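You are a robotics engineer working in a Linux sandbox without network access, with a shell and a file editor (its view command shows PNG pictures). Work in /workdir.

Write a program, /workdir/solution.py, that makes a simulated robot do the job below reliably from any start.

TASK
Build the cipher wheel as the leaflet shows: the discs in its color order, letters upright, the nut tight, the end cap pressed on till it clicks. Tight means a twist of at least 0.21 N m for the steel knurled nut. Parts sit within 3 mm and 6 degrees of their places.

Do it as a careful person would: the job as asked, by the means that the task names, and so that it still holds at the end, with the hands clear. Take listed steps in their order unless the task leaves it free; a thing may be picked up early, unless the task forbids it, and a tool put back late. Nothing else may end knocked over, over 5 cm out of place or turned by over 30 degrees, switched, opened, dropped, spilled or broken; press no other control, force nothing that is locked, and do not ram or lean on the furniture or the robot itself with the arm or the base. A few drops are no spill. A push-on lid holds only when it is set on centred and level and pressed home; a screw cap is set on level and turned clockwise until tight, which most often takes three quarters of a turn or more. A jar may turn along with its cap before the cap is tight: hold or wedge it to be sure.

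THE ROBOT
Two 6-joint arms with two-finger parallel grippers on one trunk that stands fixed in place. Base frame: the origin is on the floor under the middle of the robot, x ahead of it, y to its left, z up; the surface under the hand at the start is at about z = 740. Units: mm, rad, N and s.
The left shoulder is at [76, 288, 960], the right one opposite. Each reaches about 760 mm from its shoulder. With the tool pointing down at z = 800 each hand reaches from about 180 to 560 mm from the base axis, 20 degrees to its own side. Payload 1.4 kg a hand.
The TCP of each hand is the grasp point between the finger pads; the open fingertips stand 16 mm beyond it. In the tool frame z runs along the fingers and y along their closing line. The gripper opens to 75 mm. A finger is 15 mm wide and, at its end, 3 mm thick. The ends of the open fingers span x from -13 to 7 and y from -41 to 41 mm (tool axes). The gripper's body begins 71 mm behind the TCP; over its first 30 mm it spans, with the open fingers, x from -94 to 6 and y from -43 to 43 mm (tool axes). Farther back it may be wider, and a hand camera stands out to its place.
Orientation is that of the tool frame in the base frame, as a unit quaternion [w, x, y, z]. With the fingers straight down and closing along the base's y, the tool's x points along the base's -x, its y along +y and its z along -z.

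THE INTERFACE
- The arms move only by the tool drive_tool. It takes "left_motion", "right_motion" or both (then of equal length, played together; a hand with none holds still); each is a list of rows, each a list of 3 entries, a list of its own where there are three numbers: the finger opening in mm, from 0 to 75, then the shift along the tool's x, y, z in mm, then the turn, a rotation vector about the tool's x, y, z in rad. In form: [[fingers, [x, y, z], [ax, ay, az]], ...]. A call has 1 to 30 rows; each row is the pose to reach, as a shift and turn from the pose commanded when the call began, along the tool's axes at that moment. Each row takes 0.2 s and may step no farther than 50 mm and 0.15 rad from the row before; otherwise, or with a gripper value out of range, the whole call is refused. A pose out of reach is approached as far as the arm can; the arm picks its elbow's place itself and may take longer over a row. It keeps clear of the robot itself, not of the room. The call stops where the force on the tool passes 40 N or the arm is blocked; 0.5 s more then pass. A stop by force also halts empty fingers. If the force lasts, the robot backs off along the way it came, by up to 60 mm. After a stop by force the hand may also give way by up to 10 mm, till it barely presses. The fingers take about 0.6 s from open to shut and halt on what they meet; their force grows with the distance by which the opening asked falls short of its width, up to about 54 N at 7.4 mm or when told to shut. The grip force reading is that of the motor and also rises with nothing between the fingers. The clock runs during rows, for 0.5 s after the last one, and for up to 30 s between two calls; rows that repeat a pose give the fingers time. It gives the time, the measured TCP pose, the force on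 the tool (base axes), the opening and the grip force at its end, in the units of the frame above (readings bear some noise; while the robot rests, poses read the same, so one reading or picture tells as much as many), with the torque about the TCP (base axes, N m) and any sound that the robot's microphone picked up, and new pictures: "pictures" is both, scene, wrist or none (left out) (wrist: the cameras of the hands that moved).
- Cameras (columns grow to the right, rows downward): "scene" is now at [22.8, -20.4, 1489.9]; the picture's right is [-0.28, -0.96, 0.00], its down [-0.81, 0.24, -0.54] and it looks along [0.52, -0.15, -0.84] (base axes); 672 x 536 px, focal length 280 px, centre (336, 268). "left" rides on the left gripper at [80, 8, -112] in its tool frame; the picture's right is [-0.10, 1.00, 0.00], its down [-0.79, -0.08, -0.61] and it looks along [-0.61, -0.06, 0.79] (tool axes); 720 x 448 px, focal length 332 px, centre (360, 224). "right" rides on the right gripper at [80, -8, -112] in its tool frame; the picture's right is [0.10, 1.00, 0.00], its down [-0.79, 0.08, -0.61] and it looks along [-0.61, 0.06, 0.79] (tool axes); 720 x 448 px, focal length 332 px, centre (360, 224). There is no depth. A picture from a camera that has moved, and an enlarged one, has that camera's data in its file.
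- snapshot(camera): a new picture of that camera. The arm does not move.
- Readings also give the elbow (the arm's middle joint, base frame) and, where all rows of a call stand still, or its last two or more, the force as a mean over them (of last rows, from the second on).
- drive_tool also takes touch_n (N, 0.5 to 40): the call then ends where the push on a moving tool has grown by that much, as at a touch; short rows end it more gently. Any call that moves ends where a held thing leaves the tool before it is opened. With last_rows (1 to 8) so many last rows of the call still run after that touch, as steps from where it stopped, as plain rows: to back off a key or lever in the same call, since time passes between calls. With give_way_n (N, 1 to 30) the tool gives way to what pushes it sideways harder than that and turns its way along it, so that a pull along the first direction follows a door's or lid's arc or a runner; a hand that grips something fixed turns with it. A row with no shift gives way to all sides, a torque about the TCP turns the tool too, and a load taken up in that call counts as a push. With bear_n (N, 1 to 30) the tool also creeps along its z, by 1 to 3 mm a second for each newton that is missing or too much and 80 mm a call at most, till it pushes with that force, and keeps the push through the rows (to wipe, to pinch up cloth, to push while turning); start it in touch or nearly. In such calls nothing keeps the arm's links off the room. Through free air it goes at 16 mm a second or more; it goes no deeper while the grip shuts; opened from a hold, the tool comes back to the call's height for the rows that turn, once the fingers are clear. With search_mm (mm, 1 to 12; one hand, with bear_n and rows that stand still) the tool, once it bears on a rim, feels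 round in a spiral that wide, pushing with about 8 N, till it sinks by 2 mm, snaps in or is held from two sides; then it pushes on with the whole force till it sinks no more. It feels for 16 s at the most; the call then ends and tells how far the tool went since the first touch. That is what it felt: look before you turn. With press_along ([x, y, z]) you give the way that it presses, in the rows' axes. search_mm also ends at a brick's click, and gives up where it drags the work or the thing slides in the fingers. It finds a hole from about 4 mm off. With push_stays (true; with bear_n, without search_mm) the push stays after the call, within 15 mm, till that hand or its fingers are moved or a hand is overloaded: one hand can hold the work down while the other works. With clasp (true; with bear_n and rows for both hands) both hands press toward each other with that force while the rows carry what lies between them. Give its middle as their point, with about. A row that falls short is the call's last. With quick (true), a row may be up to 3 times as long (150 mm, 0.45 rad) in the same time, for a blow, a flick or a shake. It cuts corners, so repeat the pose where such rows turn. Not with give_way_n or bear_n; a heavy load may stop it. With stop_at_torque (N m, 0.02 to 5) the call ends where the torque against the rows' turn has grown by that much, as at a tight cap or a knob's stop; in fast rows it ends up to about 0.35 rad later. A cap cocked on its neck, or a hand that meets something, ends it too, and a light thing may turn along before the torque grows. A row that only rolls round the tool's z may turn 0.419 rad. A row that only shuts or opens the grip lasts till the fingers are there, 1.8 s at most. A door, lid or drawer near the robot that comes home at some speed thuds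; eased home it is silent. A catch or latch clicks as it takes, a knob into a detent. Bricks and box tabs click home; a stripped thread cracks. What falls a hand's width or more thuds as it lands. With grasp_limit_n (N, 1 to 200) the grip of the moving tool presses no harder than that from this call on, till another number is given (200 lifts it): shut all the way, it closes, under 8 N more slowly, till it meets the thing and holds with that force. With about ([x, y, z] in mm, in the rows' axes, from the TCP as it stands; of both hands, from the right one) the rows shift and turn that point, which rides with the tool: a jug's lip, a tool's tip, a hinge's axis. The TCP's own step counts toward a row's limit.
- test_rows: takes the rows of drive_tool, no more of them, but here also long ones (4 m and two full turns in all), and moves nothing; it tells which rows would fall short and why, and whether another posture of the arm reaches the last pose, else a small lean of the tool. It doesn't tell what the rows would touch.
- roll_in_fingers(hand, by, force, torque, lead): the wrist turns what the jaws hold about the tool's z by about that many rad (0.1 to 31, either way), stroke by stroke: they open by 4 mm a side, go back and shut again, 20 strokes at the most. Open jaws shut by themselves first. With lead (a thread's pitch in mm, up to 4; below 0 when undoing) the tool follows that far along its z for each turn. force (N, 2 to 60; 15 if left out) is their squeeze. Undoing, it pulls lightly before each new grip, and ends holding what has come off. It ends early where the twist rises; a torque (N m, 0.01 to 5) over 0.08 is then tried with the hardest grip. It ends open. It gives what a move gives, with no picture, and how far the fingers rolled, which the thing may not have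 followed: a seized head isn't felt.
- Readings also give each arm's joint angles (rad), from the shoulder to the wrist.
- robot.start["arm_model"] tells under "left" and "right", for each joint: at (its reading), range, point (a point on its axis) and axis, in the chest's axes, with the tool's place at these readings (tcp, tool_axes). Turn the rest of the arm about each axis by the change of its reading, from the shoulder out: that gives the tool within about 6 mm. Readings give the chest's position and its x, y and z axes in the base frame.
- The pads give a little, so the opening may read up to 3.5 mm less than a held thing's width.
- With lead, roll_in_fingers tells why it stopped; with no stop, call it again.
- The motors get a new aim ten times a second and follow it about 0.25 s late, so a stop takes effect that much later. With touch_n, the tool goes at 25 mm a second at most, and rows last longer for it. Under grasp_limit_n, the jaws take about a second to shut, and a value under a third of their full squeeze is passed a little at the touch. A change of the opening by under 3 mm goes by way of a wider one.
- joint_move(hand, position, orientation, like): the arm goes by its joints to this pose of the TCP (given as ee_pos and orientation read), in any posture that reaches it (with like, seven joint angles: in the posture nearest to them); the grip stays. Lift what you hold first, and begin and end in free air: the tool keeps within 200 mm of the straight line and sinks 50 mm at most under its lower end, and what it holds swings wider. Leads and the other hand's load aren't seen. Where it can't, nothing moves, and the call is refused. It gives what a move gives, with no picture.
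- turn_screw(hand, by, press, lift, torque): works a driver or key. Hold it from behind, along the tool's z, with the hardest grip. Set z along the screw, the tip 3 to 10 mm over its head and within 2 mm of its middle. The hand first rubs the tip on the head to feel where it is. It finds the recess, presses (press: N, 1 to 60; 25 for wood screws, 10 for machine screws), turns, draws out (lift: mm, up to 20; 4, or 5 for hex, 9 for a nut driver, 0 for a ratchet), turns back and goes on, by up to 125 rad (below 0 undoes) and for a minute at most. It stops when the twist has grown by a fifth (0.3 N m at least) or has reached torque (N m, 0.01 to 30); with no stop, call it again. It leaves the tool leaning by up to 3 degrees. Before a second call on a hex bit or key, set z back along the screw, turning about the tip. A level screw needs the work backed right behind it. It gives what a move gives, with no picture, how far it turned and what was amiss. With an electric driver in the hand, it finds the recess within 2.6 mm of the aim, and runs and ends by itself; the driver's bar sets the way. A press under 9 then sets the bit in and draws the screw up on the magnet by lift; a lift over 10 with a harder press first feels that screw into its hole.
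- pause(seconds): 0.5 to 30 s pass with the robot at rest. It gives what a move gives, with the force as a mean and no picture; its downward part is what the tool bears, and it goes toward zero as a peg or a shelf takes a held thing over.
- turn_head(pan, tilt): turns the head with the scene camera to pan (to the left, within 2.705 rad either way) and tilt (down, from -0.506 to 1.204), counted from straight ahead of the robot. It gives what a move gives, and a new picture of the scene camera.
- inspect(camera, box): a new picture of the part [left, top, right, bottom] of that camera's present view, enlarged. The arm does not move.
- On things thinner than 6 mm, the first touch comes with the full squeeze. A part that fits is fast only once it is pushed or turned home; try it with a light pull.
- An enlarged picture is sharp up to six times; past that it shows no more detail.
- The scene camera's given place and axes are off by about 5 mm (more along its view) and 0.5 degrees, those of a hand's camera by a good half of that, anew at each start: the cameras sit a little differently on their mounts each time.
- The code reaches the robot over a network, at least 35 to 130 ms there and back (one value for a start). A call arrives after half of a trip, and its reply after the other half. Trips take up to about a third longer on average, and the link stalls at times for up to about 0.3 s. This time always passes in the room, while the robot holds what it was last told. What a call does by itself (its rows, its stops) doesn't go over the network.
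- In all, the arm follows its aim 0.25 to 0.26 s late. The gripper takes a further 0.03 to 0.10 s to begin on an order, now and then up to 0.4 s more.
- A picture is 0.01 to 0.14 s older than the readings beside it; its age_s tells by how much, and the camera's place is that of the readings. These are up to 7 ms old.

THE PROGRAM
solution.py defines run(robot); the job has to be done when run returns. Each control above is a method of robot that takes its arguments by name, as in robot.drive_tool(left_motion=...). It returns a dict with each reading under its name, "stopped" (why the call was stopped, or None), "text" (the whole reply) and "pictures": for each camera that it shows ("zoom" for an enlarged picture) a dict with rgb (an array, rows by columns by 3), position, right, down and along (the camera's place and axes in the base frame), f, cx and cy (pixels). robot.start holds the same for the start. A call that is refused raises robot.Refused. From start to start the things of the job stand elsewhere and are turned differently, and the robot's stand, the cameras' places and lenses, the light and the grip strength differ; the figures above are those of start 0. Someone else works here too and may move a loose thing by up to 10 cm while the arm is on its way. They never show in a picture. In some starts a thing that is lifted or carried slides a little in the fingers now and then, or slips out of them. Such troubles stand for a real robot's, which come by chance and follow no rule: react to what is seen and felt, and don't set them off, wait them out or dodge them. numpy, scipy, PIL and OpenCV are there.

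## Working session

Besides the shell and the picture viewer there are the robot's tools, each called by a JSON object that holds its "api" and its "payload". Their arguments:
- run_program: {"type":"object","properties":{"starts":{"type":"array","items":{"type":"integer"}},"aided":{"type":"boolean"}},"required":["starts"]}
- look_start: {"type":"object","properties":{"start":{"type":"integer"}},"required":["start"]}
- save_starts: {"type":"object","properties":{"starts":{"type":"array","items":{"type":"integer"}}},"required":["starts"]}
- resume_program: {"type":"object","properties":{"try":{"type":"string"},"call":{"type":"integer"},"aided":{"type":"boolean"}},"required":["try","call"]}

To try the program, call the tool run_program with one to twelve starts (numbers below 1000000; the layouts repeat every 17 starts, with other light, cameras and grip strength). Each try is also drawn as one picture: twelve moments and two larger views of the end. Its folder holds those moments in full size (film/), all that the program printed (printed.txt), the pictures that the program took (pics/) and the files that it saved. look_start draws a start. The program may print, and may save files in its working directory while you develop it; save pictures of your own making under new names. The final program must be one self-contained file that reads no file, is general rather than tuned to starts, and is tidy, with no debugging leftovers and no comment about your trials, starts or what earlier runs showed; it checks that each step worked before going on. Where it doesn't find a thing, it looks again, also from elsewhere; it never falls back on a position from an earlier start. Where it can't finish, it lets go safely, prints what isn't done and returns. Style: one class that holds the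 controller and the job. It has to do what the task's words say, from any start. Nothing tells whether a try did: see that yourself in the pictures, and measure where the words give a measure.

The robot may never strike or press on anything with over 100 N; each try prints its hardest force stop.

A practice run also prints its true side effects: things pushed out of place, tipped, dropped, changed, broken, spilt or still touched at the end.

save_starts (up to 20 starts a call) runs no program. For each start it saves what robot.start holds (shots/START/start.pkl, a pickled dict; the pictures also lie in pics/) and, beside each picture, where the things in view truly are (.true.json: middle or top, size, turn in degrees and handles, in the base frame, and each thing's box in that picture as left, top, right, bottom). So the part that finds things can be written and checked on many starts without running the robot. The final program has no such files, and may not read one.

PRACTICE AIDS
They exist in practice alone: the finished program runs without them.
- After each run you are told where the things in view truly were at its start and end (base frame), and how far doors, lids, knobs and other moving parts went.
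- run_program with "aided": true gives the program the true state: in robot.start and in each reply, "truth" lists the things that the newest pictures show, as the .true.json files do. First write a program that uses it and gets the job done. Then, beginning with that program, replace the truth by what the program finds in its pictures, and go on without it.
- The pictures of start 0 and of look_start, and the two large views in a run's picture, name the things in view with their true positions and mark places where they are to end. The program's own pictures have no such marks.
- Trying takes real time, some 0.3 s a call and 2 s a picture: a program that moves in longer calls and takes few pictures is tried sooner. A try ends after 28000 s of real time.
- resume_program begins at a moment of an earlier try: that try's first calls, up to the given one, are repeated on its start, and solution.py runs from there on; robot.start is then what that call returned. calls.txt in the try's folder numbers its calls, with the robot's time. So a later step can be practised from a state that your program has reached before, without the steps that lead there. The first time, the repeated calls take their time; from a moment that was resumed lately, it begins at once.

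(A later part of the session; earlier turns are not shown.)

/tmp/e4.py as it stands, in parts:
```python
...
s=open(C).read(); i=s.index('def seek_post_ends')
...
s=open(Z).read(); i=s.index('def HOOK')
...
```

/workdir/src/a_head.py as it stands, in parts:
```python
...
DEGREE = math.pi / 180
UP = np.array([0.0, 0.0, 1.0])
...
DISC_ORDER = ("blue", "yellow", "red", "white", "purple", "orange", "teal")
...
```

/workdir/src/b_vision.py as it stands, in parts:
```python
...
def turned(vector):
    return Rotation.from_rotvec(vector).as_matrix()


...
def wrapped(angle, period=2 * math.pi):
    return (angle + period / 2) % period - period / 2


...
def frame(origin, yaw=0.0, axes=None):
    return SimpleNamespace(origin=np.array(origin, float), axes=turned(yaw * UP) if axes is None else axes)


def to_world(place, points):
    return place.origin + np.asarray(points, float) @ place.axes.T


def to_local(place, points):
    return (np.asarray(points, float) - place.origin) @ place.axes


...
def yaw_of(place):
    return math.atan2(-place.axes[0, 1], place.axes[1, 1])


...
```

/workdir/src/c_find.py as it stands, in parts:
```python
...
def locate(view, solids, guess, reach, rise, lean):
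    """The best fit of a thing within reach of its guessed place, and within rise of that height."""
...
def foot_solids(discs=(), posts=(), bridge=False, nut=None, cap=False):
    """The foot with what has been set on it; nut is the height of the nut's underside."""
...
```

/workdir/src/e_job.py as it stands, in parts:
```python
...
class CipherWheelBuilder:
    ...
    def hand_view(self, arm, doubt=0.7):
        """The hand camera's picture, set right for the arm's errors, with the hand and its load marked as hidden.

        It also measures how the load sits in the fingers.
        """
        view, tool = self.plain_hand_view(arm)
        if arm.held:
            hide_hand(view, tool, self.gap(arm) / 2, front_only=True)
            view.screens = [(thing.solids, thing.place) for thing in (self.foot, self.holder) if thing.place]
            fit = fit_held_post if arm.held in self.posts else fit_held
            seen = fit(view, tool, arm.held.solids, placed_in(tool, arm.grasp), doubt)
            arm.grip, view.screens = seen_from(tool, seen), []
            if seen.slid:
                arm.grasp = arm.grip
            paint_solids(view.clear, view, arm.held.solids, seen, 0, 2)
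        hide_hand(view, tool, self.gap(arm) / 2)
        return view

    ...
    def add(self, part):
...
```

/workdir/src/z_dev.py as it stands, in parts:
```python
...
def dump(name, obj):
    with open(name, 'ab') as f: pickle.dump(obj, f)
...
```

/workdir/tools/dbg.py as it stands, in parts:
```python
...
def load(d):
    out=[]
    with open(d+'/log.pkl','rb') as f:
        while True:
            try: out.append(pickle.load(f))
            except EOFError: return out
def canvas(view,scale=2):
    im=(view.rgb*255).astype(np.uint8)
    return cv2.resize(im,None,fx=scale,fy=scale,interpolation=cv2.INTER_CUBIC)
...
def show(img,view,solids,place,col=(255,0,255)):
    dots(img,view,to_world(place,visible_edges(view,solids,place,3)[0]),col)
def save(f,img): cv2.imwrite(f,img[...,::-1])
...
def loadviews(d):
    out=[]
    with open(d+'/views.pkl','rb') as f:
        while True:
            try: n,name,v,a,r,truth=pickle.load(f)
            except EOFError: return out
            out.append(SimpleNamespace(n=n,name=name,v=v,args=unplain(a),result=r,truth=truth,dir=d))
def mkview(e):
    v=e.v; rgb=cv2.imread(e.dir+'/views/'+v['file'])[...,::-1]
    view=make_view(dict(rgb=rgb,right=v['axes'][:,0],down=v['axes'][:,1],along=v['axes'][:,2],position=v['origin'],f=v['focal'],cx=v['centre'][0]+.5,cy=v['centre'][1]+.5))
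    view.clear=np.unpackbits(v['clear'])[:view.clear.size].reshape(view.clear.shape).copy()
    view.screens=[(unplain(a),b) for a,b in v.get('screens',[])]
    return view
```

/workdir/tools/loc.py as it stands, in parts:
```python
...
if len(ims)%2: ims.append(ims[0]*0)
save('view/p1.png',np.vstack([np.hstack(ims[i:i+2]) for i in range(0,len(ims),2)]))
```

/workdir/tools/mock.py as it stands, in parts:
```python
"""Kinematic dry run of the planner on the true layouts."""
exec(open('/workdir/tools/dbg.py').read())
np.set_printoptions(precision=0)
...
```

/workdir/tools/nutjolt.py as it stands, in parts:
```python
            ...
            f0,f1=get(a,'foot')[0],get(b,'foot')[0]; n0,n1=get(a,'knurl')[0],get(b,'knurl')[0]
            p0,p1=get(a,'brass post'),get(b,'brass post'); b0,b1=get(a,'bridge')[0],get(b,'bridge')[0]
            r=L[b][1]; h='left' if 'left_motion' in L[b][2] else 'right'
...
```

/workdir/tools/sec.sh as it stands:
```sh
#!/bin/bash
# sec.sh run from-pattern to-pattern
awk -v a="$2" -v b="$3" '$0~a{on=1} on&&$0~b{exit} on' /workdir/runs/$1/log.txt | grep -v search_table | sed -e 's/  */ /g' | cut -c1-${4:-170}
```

```bash
cd /workdir && tools/sec.sh 024_start56 'EXP drop red' 'add white' 150 | awk '/locate red/{c++; if(c%7) next} {print}' | head -90; python3 - <<'E'
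exec(open('tools/dbg.py').read())
L=load('runs/024_start56')
for n,name,r,kw in L:
    if n in(49,56,58,59,60,84,85,86,96,100):
        print(n,name,r['t'],[ (t['name'][:12],t['centre'],t['tilt'],t['yaw']) for t in r.get('truth',[]) if any(k in t['name'] for k in('red c','foot'))])
E
```

```text
 48 137.3 EXP drop red disc 0.65 [364.5 66.1 873.4]
 49 138.3 drive l 1 [363.1 66. 874.2] gap 60.8 F [-1.1, 0.7, 0.6] M [0.0, 0.01, 0.02] ['heard: thud']
 49 138.3 !! add dropped on purpose
 49 138.3 == back_off
 50 139.1 drive l 1 [363.1 67. 873.2] gap 68.6 F [0.0, 0.4, 0.4] M [0.0, -0.01, -0.01] 
 51 140.3 drive l 3 [364.8 67.4 897.3] gap 68.6 F [0.0, -0.3, -0.6] M [0.01, 0.0, 0.01] 
 51 140.3 == survey
 52 144.4 drive l 14 [156.8 438.1 952.2] gap 68.6 F [-0.3, -0.3, -0.3] M [0.02, -0.03, 0.02] 
 55 145.5 - require foot
 55 145.5 == add red disc
 55 145.5 - fetch red disc
 55 145.5 - require red disc
 55 145.5 plan left cost 15.6 tilt 0 take yaw 63
 56 158.7 drive l 16 [367.9 69.6 803.5] gap 65.9 F [-0.9, 0.1, 0.2] M [0.0, 0.0, -0.01] 
 56 158.7 locate red m 0.49 q 0.42 d [-7.2 -1.9 14.3] yaw -0.3 lean [-12.2 -5.2] 0.2s
 56 158.7 plan left cost 25.9 tilt 25 take yaw -32
 57 166.0 drive l 19 [358.8 68.6 815.8] gap 65.9 F [-0.5, 0.6, -0.2] M [-0.04, -0.02, -0.01] 
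 57 166.0 locate red m 0.75 q 0.75 d [ 2.7 -0.3 5.3] yaw -4.7 lean [-36.2 14.6] 0.2s
 57 166.0 - grasp left red disc
 58 168.4 drive l 2 [359.4 69.4 795. ] gap 65.9 F [-0.2, -0.5, 1.0] M [0.01, 0.01, 0.05] 
 59 169.7 drive l 4 {'touch_n': 4} [360.1 68.9 787.1] gap 65.8 F [-2.6, 2.7, 3.1] M [-0.43, -0.39, -0.05] TOUCH row 4 
 60 171.1 drive l 3 {'touch_n': 8} [362.5 64.9 786.8] gap 65.9 F [-2.8, 3.5, 5.3] M [-0.58, -0.48, -0.08] TOUCH row 3 
 60 171.1 !! grasp the fingers do not get down beside the red disc
 60 171.1 == back_off
 61 172.4 drive l 1 [362.7 66. 787. ] gap 73.7 F [-2.1, 3.6, 3.7] M [-0.53, -0.41, -0.02] 
 62 173.6 drive l 3 [362.5 66.5 810.2] gap 73.8 F [0.2, -0.6, -0.8] M [-0.01, -0.03, -0.01] 
 62 173.6 == survey
 63 178.2 drive l 16 [156.7 438.6 949.9] gap 73.8 F [-0.1, 0.1, -1.6] M [-0.01, 0.03, 0.01] 
 66 179.3 - require foot
 66 179.3 == add red disc
 66 179.3 - fetch red disc
 66 179.3 - require red disc
 66 179.3 plan right cost 15.9 tilt 10 take yaw 67
 67 193.2 drive r 18 [211.2 -16.1 928.5] gap 66.3 F [-0.4, -1.8, -0.8] M [-0.04, 0.0, -0.02] 
 68 195.8 drive r 9 [368.7 66.7 804.6] gap 66.3 F [-2.4, -1.6, -0.8] M [-0.04, -0.04, -0.05] 
 68 195.8 locate red m 0.35 q 0.33 d [0.7 0. 6.4] yaw 1.8 lean [-7.5 15.6] 0.2s
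 68 195.8 plan right cost 20.7 tilt 10 take yaw 151
 69 202.6 drive r 18 [366.5 69.3 831.5] gap 66.3 F [0.1, 0.1, 0.0] M [-0.02, 0.0, 0.01] 
 70 203.6 drive r 2 [369.9 69.3 817. ] gap 66.3 F [-0.6, -0.9, 0.0] M [-0.03, 0.0, -0.04] 
 70 203.6 locate red m 0.59 q 0.67 d [-1.9 1.6 2.9] yaw 5.8 lean [-24.1 16.6] 0.2s
 70 203.6 - grasp right red disc
 71 206.0 drive r 2 [370.2 70.2 790.4] gap 66.3 F [0.7, -0.3, 0.5] M [0.0, 0.0, -0.01] 
 72 207.4 drive r 4 {'touch_n': 4} [369.9 69.9 775.3] gap 66.3 F [-0.5, -0.1, 2.3] M [0.01, 0.0, 0.02] 
 73 209.4 drive r 2 [368.6 70. 772.7] gap 46.7 F [0.1, 1.2, 2.5] M [0.02, -0.04, -0.03] 
 74 210.8 drive r 4 [367.6 70.2 798.1] gap 46.7 F [0.2, 2.6, -0.3] M [0.0, -0.01, -0.01] 
 74 210.8 fit_held m 0.27 q 0.46 d [-0.4 -0.1 -0.3] rot [-0.2 1. 0.5] 0.3s
 74 210.8 - put_down right
 74 210.8 put yaw (77, 6.5)
 74 210.8 put yaw (61, 7.8)
 74 210.8 put yaw (63, 9.3)
 74 210.8 put yaw (2, 7.7)
 74 210.8 put yaw (-46, 9.5)
 74 210.8 put yaw (54, 5.8)
 75 218.2 drive r 18 [309.7 -54.6 793.3] gap 46.7 F [-0.4, -0.2, 0.8] M [0.01, 0.02, 0.02] 
 76 218.9 drive r 1 [310.9 -58.1 786.2] gap 46.7 F [0.6, -0.8, 0.7] M [0.02, 0.06, 0.01] 
 77 221.8 drive r 10 {'touch_n': 4} [318.2 -50.3 751.1] gap 46.7 F [1.1, 0.1, -1.3] M [0.04, 0.02, -0.01] TOUCH row 10 
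 77 221.8 - release right
 78 222.7 drive r 1 [318.9 -50.6 751.5] gap 62.6 F [0.2, -0.3, 0.3] M [0.01, 0.0, 0.05] 
 79 224.1 drive r 4 [317.3 -51.1 793.8] gap 62.6 F [0.3, 1.0, -0.4] M [0.0, 0.0, 0.06] 
 79 224.1 - require red disc
 79 224.1 plan left cost 8.4 tilt 0 take yaw -36
 80 230.6 drive r 18 [ 209.6 -423.1 1011. ] gap 62.6 F [0.5, 0.4, 0.8] M [-0.01, 0.0, 0.02] 
 81 231.8 drive r 3 [ 154.8 -438.3 951.1] gap 62.6 F [-0.3, -0.6, -0.1] M [0.02, 0.02, 0.0] 
 82 236.9 drive l 18 [318.8 -38.2 816.8] gap 65.8 F [1.0, -0.4, 0.2] M [0.02, 0.01, 0.02] 
 83 237.9 drive l 2 [322.1 -38.9 804.9] gap 65.8 F [1.1, 0.4, 0.2] M [-0.02, 0.0, 0.02] 
 83 237.9 - grasp left red disc
 84 239.2 drive l 2 [319.1 -44.4 777.9] gap 65.8 F [-0.7, -0.5, 0.9] M [0.0, 0.01, -0.01] 
 85 240.3 drive l 6 {'touch_n': 4} [319. -43.6 775.1] gap 65.7 F [0.3, -1.1, 1.3] M [0.08, 0.0, 0.0] TOUCH row 3 
 86 241.8 drive l 5 {'touch_n': 8} [319.4 -43.3 775. ] gap 65.8 F [0.5, -1.2, 2.1] M [0.08, -0.01, 0.01] TOUCH row 3 
 86 241.8 locate red m 0.70 q 0.77 d [ 0.5 0.1 -0. ] yaw -0.0 lean [0.2 0.3] 0.2s
 86 241.8 !! grasp the fingers do not get down beside the red disc
 86 241.8 == back_off
 87 243.0 drive l 1 [318.4 -43.7 774.8] gap 74.1 F [0.9, -1.0, 1.8] M [0.08, 0.0, 0.01] 
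 88 244.2 drive l 3 [318. -43.1 797.1] gap 74.1 F [0.2, -0.2, -1.5] M [-0.01, 0.01, 0.03] 
 88 244.2 == survey
 89 249.2 drive l 18 [166.9 428. 955.8] gap 74.1 F [0.5, -0.3, 0.2] M [0.0, 0.01, 0.07] 
 90 249.9 drive l 1 [158.8 439.8 954.4] gap 74.1 F [0.7, -1.3, -0.3] M [0.0, -0.01, 0.03] 
 93 251.0 - require foot
 93 251.0 == add red disc
 93 251.0 - fetch red disc
 93 251.0 - require red disc
 93 251.0 plan right cost 6.7 tilt 20 take yaw 70
 94 265.1 drive r 18 [ 197.6 -121.8 985.9] gap 65.7 F [-0.9, -0.7, -1.3] M [-0.03, 0.01, 0.01] 
 95 267.5 drive r 9 [318.5 -51.4 799.1] gap 65.7 F [-0.7, -0.7, 0.3] M [0.0, 0.03, 0.0] 
 95 267.5 - grasp right red disc
 96 268.8 drive r 2 [322.7 -46.7 775.7] gap 65.7 F [0.3, -0.7, 0.4] M [0.0, -0.01, -0.01] 
 97 270.6 drive r 6 {'touch_n': 4} [323.1 -45.8 755.6] gap 65.7 F [1.0, 1.0, 1.5] M [0.01, 0.03, -0.02] TOUCH row 6 
 98 272.6 drive r 2 [321.8 -45.5 758.4] gap 46.0 F [1.4, -0.1, -0.2] M [0.03, 0.04, -0.01] 
 99 273.9 drive r 4 [321.5 -46.1 786.1] gap 46.0 F [0.5, 1.3, -0.9] M [-0.01, -0.01, -0.01] 
 99 273.9 fit_held m 0.54 q 0.62 d [-0.5 -0.1 -1.6] rot [ 0. -0.2 -0. ] 0.3s
49 drive_tool 138.3 [('green iron f', [388.0, 24.0, 810.0], 0, -125.0), ('red cipher d', [364.0, 71.0, 759.0], 37, -176.0)]
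56 drive_tool 158.7 [('green iron f', [388.0, 24.0, 810.0], 0, -125.0), ('red cipher d', [364.0, 71.0, 759.0], 37, -176.0)]
58 drive_tool 168.4 [('green iron f', [388.0, 24.0, 810.0], 0, -125.0), ('red cipher d', [364.0, 71.0, 759.0], 37, -176.0)]
59 drive_tool 169.7 [('green iron f', [388.0, 24.0, 811.0], 0, -125.0), ('red cipher d', [363.0, 71.0, 759.0], 36, -176.0)]
60 drive_tool 171.1 [('green iron f', [389.0, 23.0, 811.0], 1, -125.0), ('red cipher d', [362.0, 72.0, 759.0], 35, -176.0)]
84 drive_tool 239.2 [('green iron f', [388.0, 24.0, 810.0], 0, -125.0), ('red cipher d', [320.0, -40.0, 746.0], 0, 91.0)]
85 drive_tool 240.3 [('green iron f', [388.0, 24.0, 810.0], 0, -125.0), ('red cipher d', [320.0, -40.0, 746.0], 0, 91.0)]
86 drive_tool 241.8 [('green iron f', [388.0, 24.0, 810.0], 0, -125.0), ('red cipher d', [320.0, -40.0, 746.0], 0, 91.0)]
96 drive_tool 268.8 [('green iron f', [388.0, 24.0, 810.0], 0, -125.0), ('red cipher d', [320.0, -40.0, 746.0], 0, 91.0)]
100 drive_tool 278.7 [('green iron f', [388.0, 24.0, 810.0], 0, -125.0), ('red cipher d', [395.0, 28.0, 904.0], 1, 55.0)]
```

```bash
cd /workdir && tools/sec.sh 024_start63 'add red' 'add white' 150 | awk '/locate red/{c++; if(c%1) next} {print}' | head -90; python3 - <<'E'
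exec(open('tools/dbg.py').read())
L=load('runs/024_start63')
for n,name,r,kw in L:
    if n in(0,40,41,48,58,59,66,68):
        print(n,name,r['t'],[ (t['name'][:12],t['centre'],t['tilt'],t['yaw']) for t in r.get('truth',[]) if any(k in t['name'] for k in('red c','foot'))])
E
```

```text
 40 121.0 == add red disc
 40 121.0 - fetch red disc
 40 121.0 - require red disc
 40 121.0 plan left cost 5.2 tilt -5 take yaw 50
 41 126.2 drive l 15 [219. 314.4 805.2] gap 65.7 F [0.5, 0.0, -0.2] M [0.02, -0.01, 0.05] 
 41 126.2 locate red m 0.72 q 0.73 d [-11.4 -17.3 -0.8] yaw 0.0 lean [0.1 0.1] 0.2s
 41 126.2 plan None
 41 126.2 == relay red disc
 41 126.2 plan None
 41 126.2 plan None
 41 126.2 plan None
 41 126.2 plan None
 41 126.2 plan None
 41 126.2 plan None
 41 126.2 !! relay the red disc is out of reach
 41 126.2 == back_off
 42 128.9 drive l 1 [218.7 314.7 805.2] gap 73.7 F [-0.7, 0.3, -0.1] M [-0.01, -0.04, -0.02] 
 43 130.0 drive l 3 [218.9 314.2 829.3] gap 73.7 F [-0.1, 0.7, -0.1] M [-0.02, -0.01, -0.04] 
 43 130.0 == survey
 44 133.0 drive l 9 [160.2 437.8 950.3] gap 73.7 F [-0.4, 0.6, -0.9] M [-0.05, 0.01, -0.01] 
 47 134.1 - require foot
 47 134.1 == add red disc
 47 134.1 - fetch red disc
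 47 134.1 - require red disc
 47 134.1 plan left cost 7.2 tilt -5 take yaw 50
 48 147.1 drive l 11 [217.4 315.5 804.1] gap 65.5 F [0.2, 0.5, 0.0] M [0.03, -0.03, -0.02] 
 48 147.1 locate red m 0.71 q 0.72 d [-11. -17.6 -1.2] yaw 0.0 lean [0.1 0.1] 0.2s
 48 147.1 plan None
 48 147.1 == relay red disc
 48 147.1 plan None
 48 147.1 plan None
 48 147.1 plan None
 48 147.1 plan None
 48 147.1 plan None
 48 147.1 plan None
 48 147.1 !! relay the red disc is out of reach
 48 147.1 == back_off
 49 149.6 drive l 1 [217.3 315. 804.1] gap 73.7 F [-0.3, -0.2, -0.2] M [0.03, -0.01, 0.01] 
 50 150.7 drive l 3 [217.3 314.9 828.1] gap 73.7 F [-0.1, -0.8, -0.2] M [0.0, -0.04, 0.02] 
 50 150.7 == survey
 51 153.8 drive l 9 [157.4 439.1 949.2] gap 73.7 F [0.4, 0.2, -0.2] M [-0.02, 0.04, 0.02] 
 54 154.8 - require foot
 54 154.8 == add red disc
 54 154.8 - fetch red disc
 54 154.8 - require red disc
 54 154.8 plan left cost 14.9 tilt -10 take yaw 20
 55 169.2 drive l 16 [221.4 316. 801.8] gap 65.6 F [-0.6, 0.4, 0.9] M [0.01, -0.01, -0.02] 
 55 169.2 locate red m 0.68 q 0.83 d [ -9. -14.6 0.9] yaw -0.0 lean [-0. 0.2] 0.2s
 55 169.2 plan None
 55 169.2 == relay red disc
 55 169.2 plan left cost 26.5 tilt -20 take yaw 10
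 55 169.2 plan left cost 24.3 tilt -20 take yaw 10
 55 169.2 plan left cost 25.8 tilt -20 take yaw 10
 55 169.2 plan left cost 26.3 tilt -20 take yaw 10
 55 169.2 plan left cost 28.5 tilt -20 take yaw -0
 55 169.2 plan left cost 27.3 tilt -20 take yaw 10
 56 173.6 drive l 5 [211.9 299.5 802.5] gap 65.6 F [-0.5, 0.9, -0.2] M [0.03, -0.01, 0.01] 
 56 173.6 locate red m 0.75 q 0.84 d [2.5 2.5 1.2] yaw 0.0 lean [-0.2 -0. ] 0.2s
 56 173.6 - grasp left red disc
 57 174.8 drive l 2 [214.1 302.7 777.6] gap 65.6 F [0.9, -0.2, 0.2] M [0.03, 0.05, -0.05] 
 58 176.3 drive l 6 {'touch_n': 4} [213.1 302.4 765.8] gap 65.6 F [-0.6, -0.9, -0.1] M [0.02, -0.02, -0.02] TOUCH row 5 
 58 176.3 locate red m 0.66 q 0.56 d [ 4.4 0.2 -2.9] yaw 0.0 lean [-0.1 -0.1] 0.2s
 59 177.6 drive l 4 {'touch_n': 8} [212.6 302.5 765.6] gap 65.6 F [0.4, -0.1, -0.2] M [0.0, 0.0, -0.02] TOUCH row 2 
 59 177.6 locate red m 0.79 q 0.74 d [-1.4 0.5 4.3] yaw -0.0 lean [-0.4 0.1] 0.2s
 59 177.6 !! grasp the fingers do not get down beside the red disc
 59 177.6 == back_off
 60 178.9 drive l 1 [213.4 303.1 765.3] gap 73.6 F [-0.1, -0.2, -0.7] M [-0.01, 0.0, -0.02] 
 61 180.0 drive l 3 [214.9 302. 789.6] gap 73.6 F [-0.1, 0.7, -0.3] M [-0.04, -0.01, 0.03] 
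 61 180.0 == survey
 62 184.2 drive l 14 [155.9 440.1 950.5] gap 73.6 F [-0.7, 0.7, -0.3] M [0.0, 0.02, 0.0] 
 65 185.2 - require foot
 65 185.2 == add red disc
 65 185.2 - fetch red disc
 65 185.2 - require red disc
 65 185.2 plan left cost 18.1 tilt -10 take yaw 20
 66 199.7 drive l 16 [222.8 314.7 805. ] gap 65.8 F [0.1, 0.5, 0.8] M [0.02, 0.01, -0.01] 
 66 199.7 locate red m 0.70 q 0.88 d [ -9.3 -14.9 -3.4] yaw -0.0 lean [-0. 0.2] 0.2s
 66 199.7 plan None
 66 199.7 == relay red disc
 66 199.7 plan left cost 41.5 tilt -25 take yaw 10
 66 199.7 plan left cost 38.6 tilt -25 take yaw 10
 66 199.7 plan left cost 41.5 tilt -25 take yaw 10
 66 199.7 plan left cost 43.0 tilt -25 take yaw 10
 66 199.7 plan left cost 40.6 tilt -25 take yaw 10
 66 199.7 plan left cost 38.4 tilt -25 take yaw -0
 67 204.5 drive l 8 [212.5 300.1 802.7] gap 65.8 F [-0.3, 0.1, 0.1] M [-0.02, -0.01, 0.02] 
 67 204.5 locate red m 0.75 q 0.95 d [4.4 4.3 6.8] yaw -0.0 lean [-0.2 0.1] 0.2s
 67 204.5 - grasp left red disc
 68 205.8 drive l 2 [217.1 305.2 783. ] gap 65.8 F [-1.2, 0.1, -0.1] M [0.0, 0.0, 0.03] 
 69 207.3 drive l 6 {'touch_n': 4} [216.1 305.1 769.3] gap 65.8 F [0.0, 0.6, -1.0] M [0.0, -0.01, 0.02] TOUCH row 5 
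0 start 0.0 [('green iron f', [414.0, 14.0, 810.0], 0, -16.0), ('red cipher d', [215.0, 298.0, 746.0], 0, -163.0)]
40 drive_tool 121.0 [('green iron f', [414.0, 14.0, 810.0], 0, -16.0), ('red cipher d', [215.0, 298.0, 746.0], 0, -163.0)]
41 drive_tool 126.2 [('green iron f', [414.0, 14.0, 810.0], 0, -16.0), ('red cipher d', [215.0, 298.0, 746.0], 0, -163.0)]
48 drive_tool 147.1 [('green iron f', [414.0, 14.0, 810.0], 0, -16.0), ('red cipher d', [215.0, 298.0, 746.0], 0, -163.0)]
58 drive_tool 176.3 [('green iron f', [414.0, 14.0, 810.0], 0, -16.0), ('red cipher d', [215.0, 298.0, 746.0], 0, -163.0)]
59 drive_tool 177.6 [('green iron f', [414.0, 14.0, 810.0], 0, -16.0), ('red cipher d', [215.0, 298.0, 746.0], 0, -163.0)]
66 drive_tool 199.7 [('green iron f', [414.0, 14.0, 810.0], 0, -16.0), ('red cipher d', [215.0, 298.0, 746.0], 0, -163.0)]
68 drive_tool 205.8 [('green iron f', [414.0, 14.0, 810.0], 0, -16.0), ('red cipher d', [215.0, 298.0, 746.0], 0, -163.0)]
```

```bash
cd /workdir && tools/sec.sh 024_start57 'add orange' 'back_off' 150 | head -75 | tail -62
```

```text
112 301.7 drive r 4 [ 457.2 -201.1 786.1] gap 45.6 F [-0.6, -0.5, -0.1] M [0.01, -0.01, 0.06] 
112 301.7 fit_held m 0.57 q 0.76 d [-1.1 -0.1 -1.3] rot [ 0.1 0.3 -0. ] 0.3s
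112 301.7 put yaw (148, 4.9)
112 301.7 - peek right orange disc
113 306.1 drive r 11 [430. 14.2 918.2] gap 45.6 F [-1.3, -1.2, -1.0] M [0.01, 0.03, -0.02] 
113 306.1 fit_held m 0.34 q 0.64 d [-0.1 0. 0. ] rot [-0. -0.1 -0. ] 0.3s
113 306.1 locate green m 0.48 q 0.63 d [-0.7 5. -5.1] yaw -1.5 lean [-0.9 -0.3] 0.4s
113 306.1 OVER est [-16.5 8.4 165.7] true [-20. 9. 158.] tilt 0 ERR [ 3.5 -0.6 7.7]
113 306.1 - line_up right orange disc
114 308.3 drive r 4 [445.8 6. 900.7] gap 45.6 F [-2.3, -0.8, 2.0] M [0.04, 0.01, 0.02] 
114 308.3 fit_held m 0.41 q 0.68 d [-0.2 -0. 0.2] rot [ 0. -0.1 -0. ] 0.3s
114 308.3 locate green m 0.50 q 0.60 d [ 1. -0.5 -1.5] yaw 0.2 lean [-0. 0.2] 0.3s
114 308.3 OVER est [ -1.7 0.3 149.6] true [ -5. 1. 141.] tilt 0 ERR [ 3.4 -0.7 8.6]
115 310.0 drive r 2 [446.7 5.7 900.6] gap 45.6 F [-2.4, -1.4, 1.3] M [-0.03, 0.03, -0.05] 
115 310.0 fit_held m 0.38 q 0.68 d [-0.2 0. 0.2] rot [ 0. -0.1 -0. ] 0.3s
115 310.0 locate green m 0.51 q 0.61 d [-0. 0.2 -0.7] yaw -0.0 lean [0.2 0. ] 0.3s
115 310.0 OVER est [ -1.3 -0.3 150.2] true [ -4. 1. 141.] tilt 0 ERR [ 2.8 -1.3 9.2]
116 311.6 drive r 2 [446.9 5.8 900.6] gap 45.6 F [-1.8, -1.0, 1.9] M [-0.03, 0.02, -0.02] 
116 311.6 fit_held m 0.43 q 0.69 d [-0.2 0. 0.3] rot [ 0. -0.2 0. ] 0.3s
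116 311.6 locate green m 0.53 q 0.63 d [-0.4 0.1 0.3] yaw 0.2 lean [0.2 0.1] 0.3s
116 311.6 OVER est [ -1.4 -0.6 149.9] true [ -4. 1. 141.] tilt 1 ERR [ 2.7 -1.7 8.9]
117 313.2 drive r 2 [449.3 5.4 898.9] gap 45.6 F [-1.0, -1.6, 0.6] M [-0.02, 0.01, -0.01] 
117 313.2 fit_held m 0.44 q 0.69 d [-0.2 0. 0.2] rot [ 0. -0.1 -0. ] 0.3s
117 313.2 locate green m 0.57 q 0.63 d [-0.4 -0. 0.9] yaw -0.1 lean [0.1 0.1] 0.3s
117 313.2 OVER est [ 1.2 -1.4 147.4] true [ -1. 1. 138.] tilt 1 ERR [ 2.3 -2.4 9.4]
118 314.9 drive r 2 [449.6 7.8 899.4] gap 45.6 F [-1.0, -1.1, -0.1] M [0.0, 0.01, 0.01] 
118 314.9 fit_held m 0.39 q 0.68 d [-0.1 0. 0.2] rot [ 0. -0.1 -0. ] 0.3s
118 314.9 locate green m 0.52 q 0.65 d [-0.5 1.5 4.5] yaw 0.1 lean [0.1 0. ] 0.4s
118 314.9 OVER est [ 1.9 -0.5 143.4] true [ 0. 2. 139.] tilt 0 ERR [ 1.9 -2.5 4.4]
119 316.7 drive r 2 [448. 8.6 900.5] gap 45.6 F [-1.8, -2.2, -1.0] M [0.02, -0.02, 0.0] 
119 316.7 fit_held m 0.39 q 0.68 d [-0.2 0. 0.2] rot [ 0. -0.1 -0. ] 0.3s
119 316.7 locate green m 0.53 q 0.63 d [-0.8 0.2 1.1] yaw 0.3 lean [ 0.1 -0. ] 0.3s
119 316.7 OVER est [ 0.6 0.1 143.3] true [ -1. 2. 140.] tilt 1 ERR [ 1.7 -1.9 3.3]
120 318.4 drive r 2 [447.2 8.4 904.1] gap 45.6 F [1.4, 1.3, 0.6] M [-0.01, -0.01, -0.01] 
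120 318.4 fit_held m 0.42 q 0.69 d [-0.2 0. 0.3] rot [ 0. -0.1 0. ] 0.3s
120 318.4 locate green m 0.54 q 0.65 d [ 0. 0.2 -0.1] yaw -0.1 lean [ 0. -0.] 0.3s
120 318.4 OVER est [ -0.3 -0.2 147. ] true [ -2. 2. 143.] tilt 1 ERR [ 1.7 -2.2 4. ]
120 318.4 - lower_in right orange disc
121 322.9 drive r 16 {'touch_n': 5} [448.9 5.9 838.6] gap 45.6 F [0.1, 0.6, -0.5] M [-0.01, 0.01, 0.01] TOUCH row 16 
122 324.2 drive r 3 {'touch_n': 9} [448.1 6.8 837.7] gap 45.6 F [-1.1, -1.7, 2.6] M [0.08, 0.05, 0.02] TOUCH row 3 
122 324.2 - release right
123 325.2 drive r 1 [448.1 7.3 837.8] gap 63.5 F [0.0, -0.3, 0.8] M [-0.02, 0.0, -0.01] 
124 327.2 drive r 6 [449.4 8.3 913. ] gap 63.5 F [1.4, 0.0, -0.5] M [-0.03, -0.02, 0.04] 
124 327.2 - confirm_seated orange disc right
124 327.2 locate green m 0.50 q 0.69 d [ 1. -0.8 3.4] yaw 0.7 lean [ 0.2 -1. ] 0.4s
124 327.2 showing 0.69 0.0s
124 327.2 == add teal disc
124 327.2 - fetch teal disc
124 327.2 - require teal disc
124 327.2 plan left cost 4.4 tilt 20 take yaw -10
125 333.5 drive r 18 [ 259. -275.8 1017.2] gap 63.5 F [1.1, 0.4, 0.0] M [0.03, 0.0, 0.02] 
126 336.7 drive r 13 [ 157.4 -440.4 950.6] gap 63.5 F [-0.7, 0.1, 0.5] M [0.0, 0.0, 0.01] 
127 340.7 drive l 13 [388.5 236.5 803.9] gap 65.9 F [-1.0, 0.4, 0.0] M [0.02, -0.02, -0.02] 
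127 340.7 locate teal m 0.77 q 0.81 d [ 0.5 -6.9 -3.6] yaw -0.0 lean [-0.2 0.5] 0.2s
127 340.7 - grasp left teal disc
128 342.0 drive l 2 [389.5 229.4 775.6] gap 65.9 F [-1.0, 1.0, 1.4] M [-0.04, 0.05, 0.0] 
129 344.0 drive l 6 {'touch_n': 4} [389.1 228.7 753.6] gap 65.9 F [0.0, 0.4, 3.2] M [-0.11, 0.04, 0.0] TOUCH row 6 
129 344.0 locate teal m 0.21 q 0.57 d [-0.9 0.3 -0.1] yaw 0.0 lean [0. 0.6] 0.2s
130 346.0 drive l 2 [390.3 229.6 756.7] gap 46.2 F [-1.3, -0.2, -0.2] M [-0.01, 0.01, 0.01] 
131 347.4 drive l 4 [389.4 230. 783.8] gap 46.2 F [-0.4, 0.4, -0.4] M [-0.02, 0.0, -0.03] 
131 347.4 fit_held m 0.25 q 0.69 d [-1.7 -0.1 -0.7] rot [ 0.3 -0.4 -0.4] 0.3s
131 347.4 put yaw (-27, 3.2)
```

```bash
cd /workdir && cat > tools/crop2.py <<'E'
exec(open('/workdir/tools/dbg.py').read())
# crop2.py run:n ... : raw and fitted, 3x
ims=[];cache={}
for a in [a for a in sys.argv[1:] if ':' in a]:
    run,n=a.split(':'); n=int(n)
    ev=cache.setdefault(run,None) or loadviews('runs/'+run); cache[run]=ev
    es=[e for e in ev if e.n==n and e.name in('locate','fit_held','fit_held_post')]
    view=mkview(es[-1]); raw=canvas(view,2); im=raw.copy()
    for e in es:
        v=mkview(e)
        if e.name=='locate': show(im,v,e.args[0],e.result)
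        else: show(im,v,e.args[1],e.result,(0,255,255))
    im=np.ascontiguousarray(np.vstack([raw[0:520,480:1000],im[0:520,480:1000]])); cv2.putText(im,a[4:],(5,20),0,.7,(255,255,0),2); ims.append(im)
save('view/p1.png',np.hstack(ims))
E
python3 tools/crop2.py 024_start57:113 024_start57:115 024_start57:132;  tools/sec.sh 024_start57 'peek left teal' 'back_off' 150 | head -24
```

```text
131 347.4 - peek left teal disc
132 351.8 drive l 12 [450.6 8.5 913.7] gap 46.2 F [1.2, -0.1, 0.5] M [0.0, 0.02, 0.0] 
132 351.8 fit_held m 0.28 q 0.62 d [-0.1 0.1 -0.1] rot [-0. -0.3 0. ] 0.3s
132 351.8 locate green m 0.43 q 0.60 d [ 3.6 -3.5 0.9] yaw -0.1 lean [-2.9 1.7] 0.4s
132 351.8 OVER est [ 13.6 -5.5 156.8] true [ 7. -3. 156.] tilt 0 ERR [ 6.9 -2.7 0.8]
132 351.8 - line_up left teal disc
133 354.1 drive l 4 [436.3 15.6 902.4] gap 46.2 F [0.8, -1.1, 0.3] M [0.0, -0.01, 0.0] 
133 354.1 fit_held m 0.26 q 0.64 d [-0.1 0.1 -0. ] rot [-0.1 -0.3 0.1] 0.3s
133 354.1 locate green m 0.43 q 0.50 d [ 0.3 -2.4 -1.8] yaw -1.0 lean [0.1 0. ] 0.3s
133 354.1 OVER est [ -0.5 3.4 147.5] true [ -7. 6. 144.] tilt 3 ERR [ 6.6 -2.6 3.5]
134 355.7 drive l 2 [437.2 11.6 903.8] gap 46.2 F [-0.5, 0.5, 0.1] M [-0.04, -0.02, 0.0] 
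134 355.7 fit_held m 0.24 q 0.62 d [-0.2 0.1 -0. ] rot [-0.1 -0.3 0.1] 0.3s
134 355.7 locate green m 0.44 q 0.50 d [-0.4 0.8 -0.3] yaw 0.5 lean [-0.3 -0.1] 0.3s
134 355.7 OVER est [ 1.6 -1.1 149.2] true [ -6. 2. 146.] tilt 3 ERR [ 7.6 -3.1 3.2]
135 357.4 drive l 2 [435.9 12.2 902.8] gap 46.2 F [0.4, -1.0, 0.6] M [0.02, -0.02, -0.01] 
135 357.4 fit_held m 0.25 q 0.62 d [-0.2 0.1 -0. ] rot [-0.1 -0.3 0.1] 0.3s
135 357.4 locate green m 0.44 q 0.51 d [ 0.5 -0.5 -0.6] yaw -0.5 lean [-0.3 0.1] 0.3s
135 357.4 OVER est [ 0.6 -0.4 148.9] true [ -7. 2. 145.] tilt 3 ERR [ 7.7 -2.4 3.9]
135 357.4 - lower_in left teal disc
136 359.3 drive l 14 {'touch_n': 5} [434.9 12.8 897.2] gap 46.2 F [-0.5, 0.7, -0.3] M [0.0, -0.01, -0.02] TOUCH row 4 
137 360.4 drive l 13 {'touch_n': 9} [435. 13.4 897.2] gap 46.2 F [-1.2, 0.9, 0.3] M [-0.04, -0.01, 0.02] TOUCH row 2 
138 360.4 fit_held m 0.23 q 0.62 d [-0.1 0.1 -0. ] rot [-0. -0.2 0.1] 0.3s
138 360.4 locate green m 0.43 q 0.53 d [ 0.8 0.1 -0.6] yaw 0.1 lean [-0.2 0.1] 0.3s
138 360.4 OVER est [ -0.5 0.4 143.9] true [ -8. 3. 139.] tilt 3 ERR [ 7.6 -2.6 4.9]
```

View /workdir/view/p1.png

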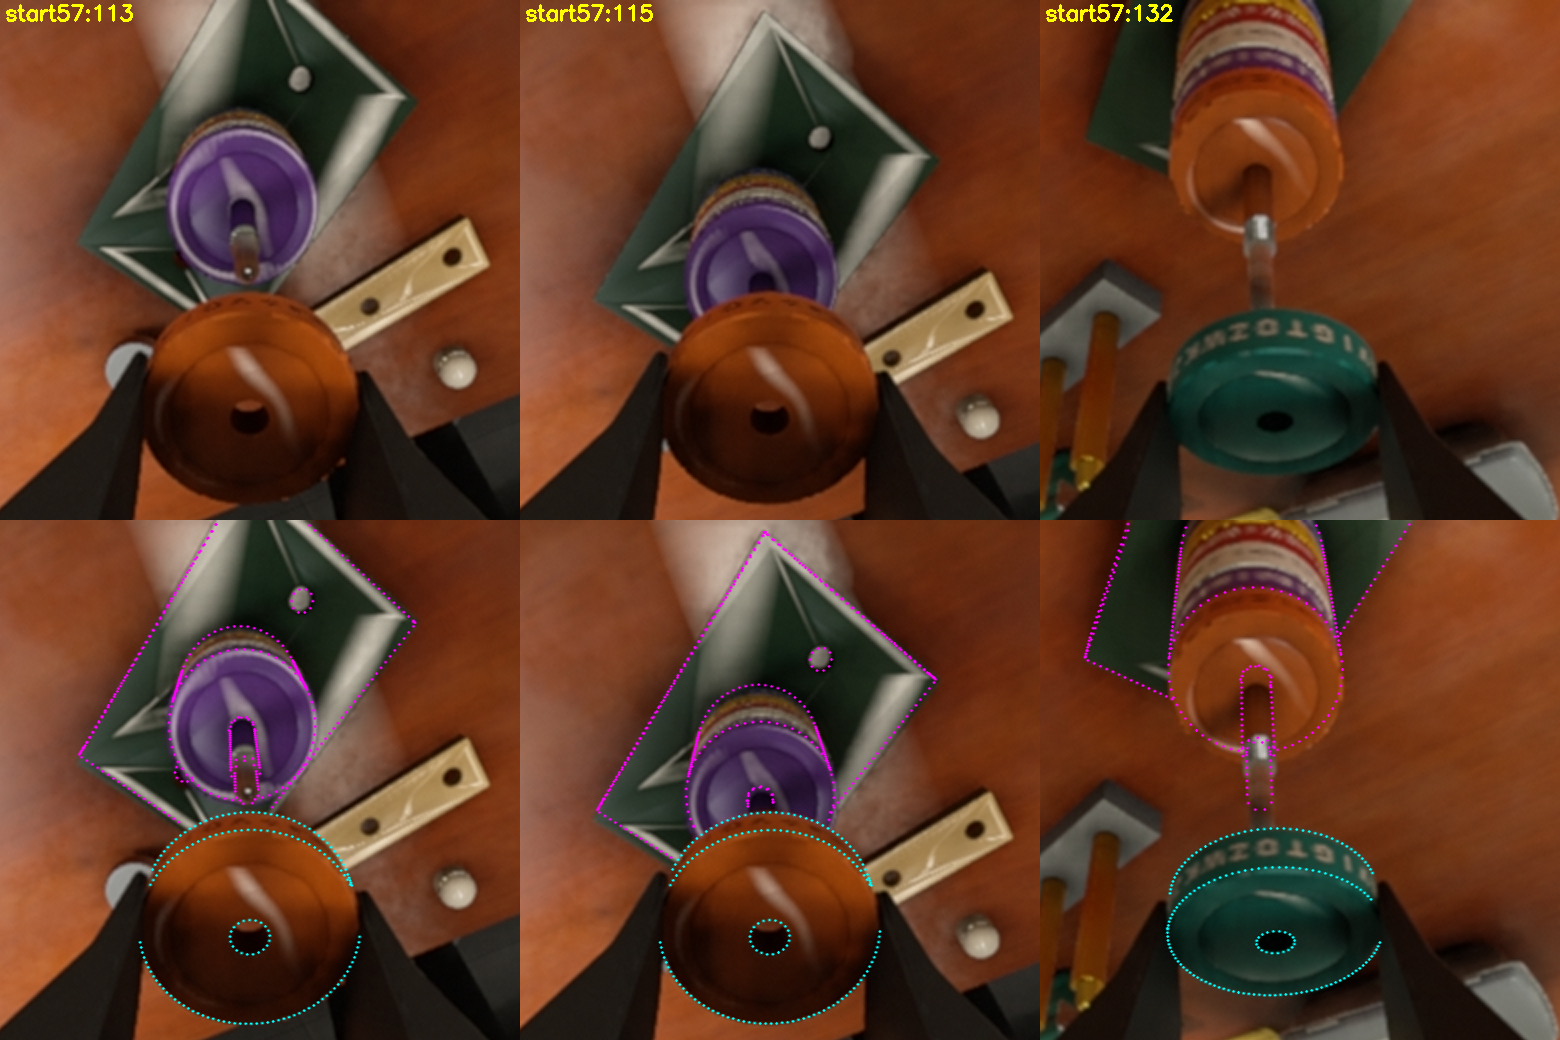

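```bash
cd /workdir && cat > tools/mkbench.py <<'E'
exec(open('tools/dbg.py').read())
import os
out=[]
for d in sorted(glob.glob('runs/01[68]_*')+glob.glob('runs/02*')):
    if not os.path.exists(d+'/views.pkl'): continue
    try: ev=loadviews(d)
    except Exception as e: print(d,e); continue
    held={}
    seen=set()
    for e in ev:
        if e.name in('fit_held','fit_held_post'): held[e.n]=e
        if e.name=='locate' and e.args[0][0].colour=='green' and e.n in held and e.n not in seen:
            seen.add(e.n); h=held[e.n]; s=h.args[1]
            if s[0].colour=='green': continue
            key={'steel':'knurled','brass':'brass post','maple':'bridge'}.get(s[0].colour, 'end cap' if s[0].size[0]<10 else s[0].colour+' cipher')
            c=[t for t in e.truth if key in t['name']]; f=[t for t in e.truth if 'foot' in t['name']]
            if not c or not f: continue
            mid=to_world(h.result,max(x.high for x in s)/2*UP)
            c=min(c,key=lambda t:np.linalg.norm(np.subtract(t['centre'],mid))); f=f[0]
            if np.linalg.norm(np.subtract(c['centre'],mid))>40 or f['tilt']>0: continue
            sol=e.args[0]
            nd=next((round((x.high-x.low)/12) for x in sol if x.size==(24,)),0)
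            posts=sorted({x.x for x in sol if x.colour=='brass'}); bridge=any(x.colour=='maple' for x in sol)
            nut=next((x.low-3.4 for x in sol if x.size==(14.4,)),None)
            out.append(dict(dir=d,n=e.n,v=e.v,key=key,nd=nd,posts=posts,bridge=bridge,nut=nut,guess=e.args[1],args=e.args[2:],mid=mid,rel=np.subtract(c['centre'],[*f['centre'][:2],740]),yaw=f['yaw']*DEGREE,old=e.result))
pickle.dump(out,open('dev/bench.pkl','wb'))
import collections; print(len(out),collections.Counter((b['key'],b['args'][0]) for b in out))
E
python3 tools/mkbench.py
```

```text
1545 Counter({('teal cipher', 6): 200, ('brass post', 6): 189, ('purple cipher', 6): 114, ('bridge', 6): 107, ('blue cipher', 6): 106, ('end cap', 6): 92, ('orange cipher', 6): 77, ('yellow cipher', 6): 76, ('red cipher', 6): 73, ('white cipher', 6): 69, ('purple cipher', 14): 60, ('brass post', 14): 54, ('knurled', 6): 49, ('bridge', 14): 40, ('blue cipher', 14): 37, ('teal cipher', 14): 36, ('yellow cipher', 14): 32, ('red cipher', 14): 31, ('white cipher', 14): 29, ('orange cipher', 14): 28, ('knurled', 14): 23, ('end cap', 14): 23})
```

```bash
cd /workdir && cat > tools/bench.py <<'E'
import os; os.environ['OMP_NUM_THREADS']='1'; os.environ['OPENBLAS_NUM_THREADS']='1'
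exec(open('/workdir/tools/dbg.py').read())
cv2.setNumThreads(1)
from multiprocessing import Pool
name=sys.argv[1]
if os.path.exists('/workdir/dev/var_%s.py'%name.split('-')[0]): exec(open('/workdir/dev/var_%s.py'%name.split('-')[0]).read())
B=pickle.load(open('/workdir/dev/bench.pkl','rb'))
B=[b for b in B if b['args'][0]>10]
if len(sys.argv)>2: B=B[::int(sys.argv[2])]
def solids_of(b): return foot_solids(DISC_ORDER[:b['nd']],b['posts'],b['bridge'],b['nut'])
def err(b,fit):
    y=yaw_of(fit); y+=wrapped(b['yaw']-y,math.pi)
    return (to_local(fit,b['mid'])-b['rel']@turned(y*UP))@turned(y*UP).T
def one(b):
    view=mkview(SimpleNamespace(v=b['v'],dir=b['dir'])); t=time.process_time()
    g=b['guess']
    if name.endswith('-p'):
        r=np.random.default_rng(b['n']); T=turned(r.normal(size=3)*[1,1,0.7]*DEGREE); piv=g.origin+150*UP
        g=frame(piv+T@(g.origin-piv)+r.normal(size=3)*[3,3,2.5],axes=T@g.axes)
    fit=locate(view,solids_of(b),g,*b['args'])
    return err(b,fit),fit.match,fit.quality,time.process_time()-t,fit
if __name__=='__main__':
    with Pool(2) as p: R=p.map(one,B,8)
    pickle.dump((B,R),open('/workdir/dev/res_%s.pkl'%name,'wb'))
    E=np.array([r[0] for r in R]); xy=np.hypot(E[:,0],E[:,1]); M=np.array([r[1] for r in R])
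    print(name,len(B),'xy p50/90/97 %s  >3: %d >4.5: %d | z mean %.1f  |z| p50/90/97 %s >5: %d | match p3/10/50 %s | %.2fs'%(np.percentile(xy,[50,90,97]),(xy>3).sum(),(xy>4.5).sum(),E[:,2].mean(),np.percentile(abs(E[:,2]),[50,90,97]),(abs(E[:,2])>5).sum(),np.percentile(M,[3,10,50]),np.mean([r[3] for r in R])))
    for i in np.argsort(-(xy+0.3*abs(E[:,2])))[:12]: print('  ',B[i]['dir'][5:]+':'+str(B[i]['n']),B[i]['key'],E[i],'%.2f'%M[i])
E
time python3 tools/bench.py base; time python3 tools/bench.py base-p
```

```text
base 393 xy p50/90/97 [ 1.16  3.94 10.38]  >3: 50 >4.5: 33 | z mean -0.8  |z| p50/90/97 [0.77 2.18 4.81] >5: 12 | match p3/10/50 [0.28 0.36 0.55] | 0.40s
   022_start50:124 brass post [  5.3   34.06 -27.08] 0.35
   018_start43:256 bridge [31.52 15.06 -9.75] 0.27
   018_start43:249 bridge [23.94  7.91 -7.57] 0.41
   018_start43:264 bridge [20.59 13.7  -5.89] 0.27
   018_start43:244 bridge [22.84  8.03 -5.83] 0.43
   018_start40:48 blue cipher [-22.46   9.     4.25] 0.64
   018_start43:239 bridge [22.35 10.12 -1.21] 0.35
   018_start43:268 bridge [18.8  13.35 -5.61] 0.33
   018_start43:274 bridge [16.73 10.19 -5.9 ] 0.27
   018_start40:39 blue cipher [-18.09   6.44   4.44] 0.69
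   018_start43:230 bridge [11.17  4.31  0.57] 0.33
   018_start43:301 bridge [ 8.42  6.26 -4.64] 0.26
base-p 393 xy p50/90/97 [ 1.2   4.48 11.58]  >3: 58 >4.5: 40 | z mean -0.7  |z| p50/90/97 [0.78 2.48 4.83] >5: 11 | match p3/10/50 [0.29 0.36 0.55] | 0.42s
   022_start50:124 brass post [  5.32  34.05 -27.09] 0.35
   018_start43:256 bridge [31.8  15.36 -9.2 ] 0.29
   018_start40:48 blue cipher [-23.33   9.4    4.78] 0.65
   018_start43:244 bridge [22.84  8.   -5.92] 0.43
   018_start43:239 bridge [22.91 10.35 -1.38] 0.35
   018_start43:249 bridge [22.35  7.47 -6.17] 0.39
   018_start43:268 bridge [17.73 14.91 -7.03] 0.31
   018_start43:264 bridge [18.96 11.68 -5.43] 0.27
   018_start43:274 bridge [19.33  6.9  -5.32] 0.32
   018_start40:39 blue cipher [-18.34   6.55   4.37] 0.69
   016_start34:34 blue cipher [  3.7  -13.8    6.72] 0.15
   018_start43:301 bridge [12.31  8.34 -4.19] 0.25
real	1m42.115s
user	3m5.645s
sys	0m11.323s

real	1m45.557s
user	3m14.273s
sys	0m10.957s
```

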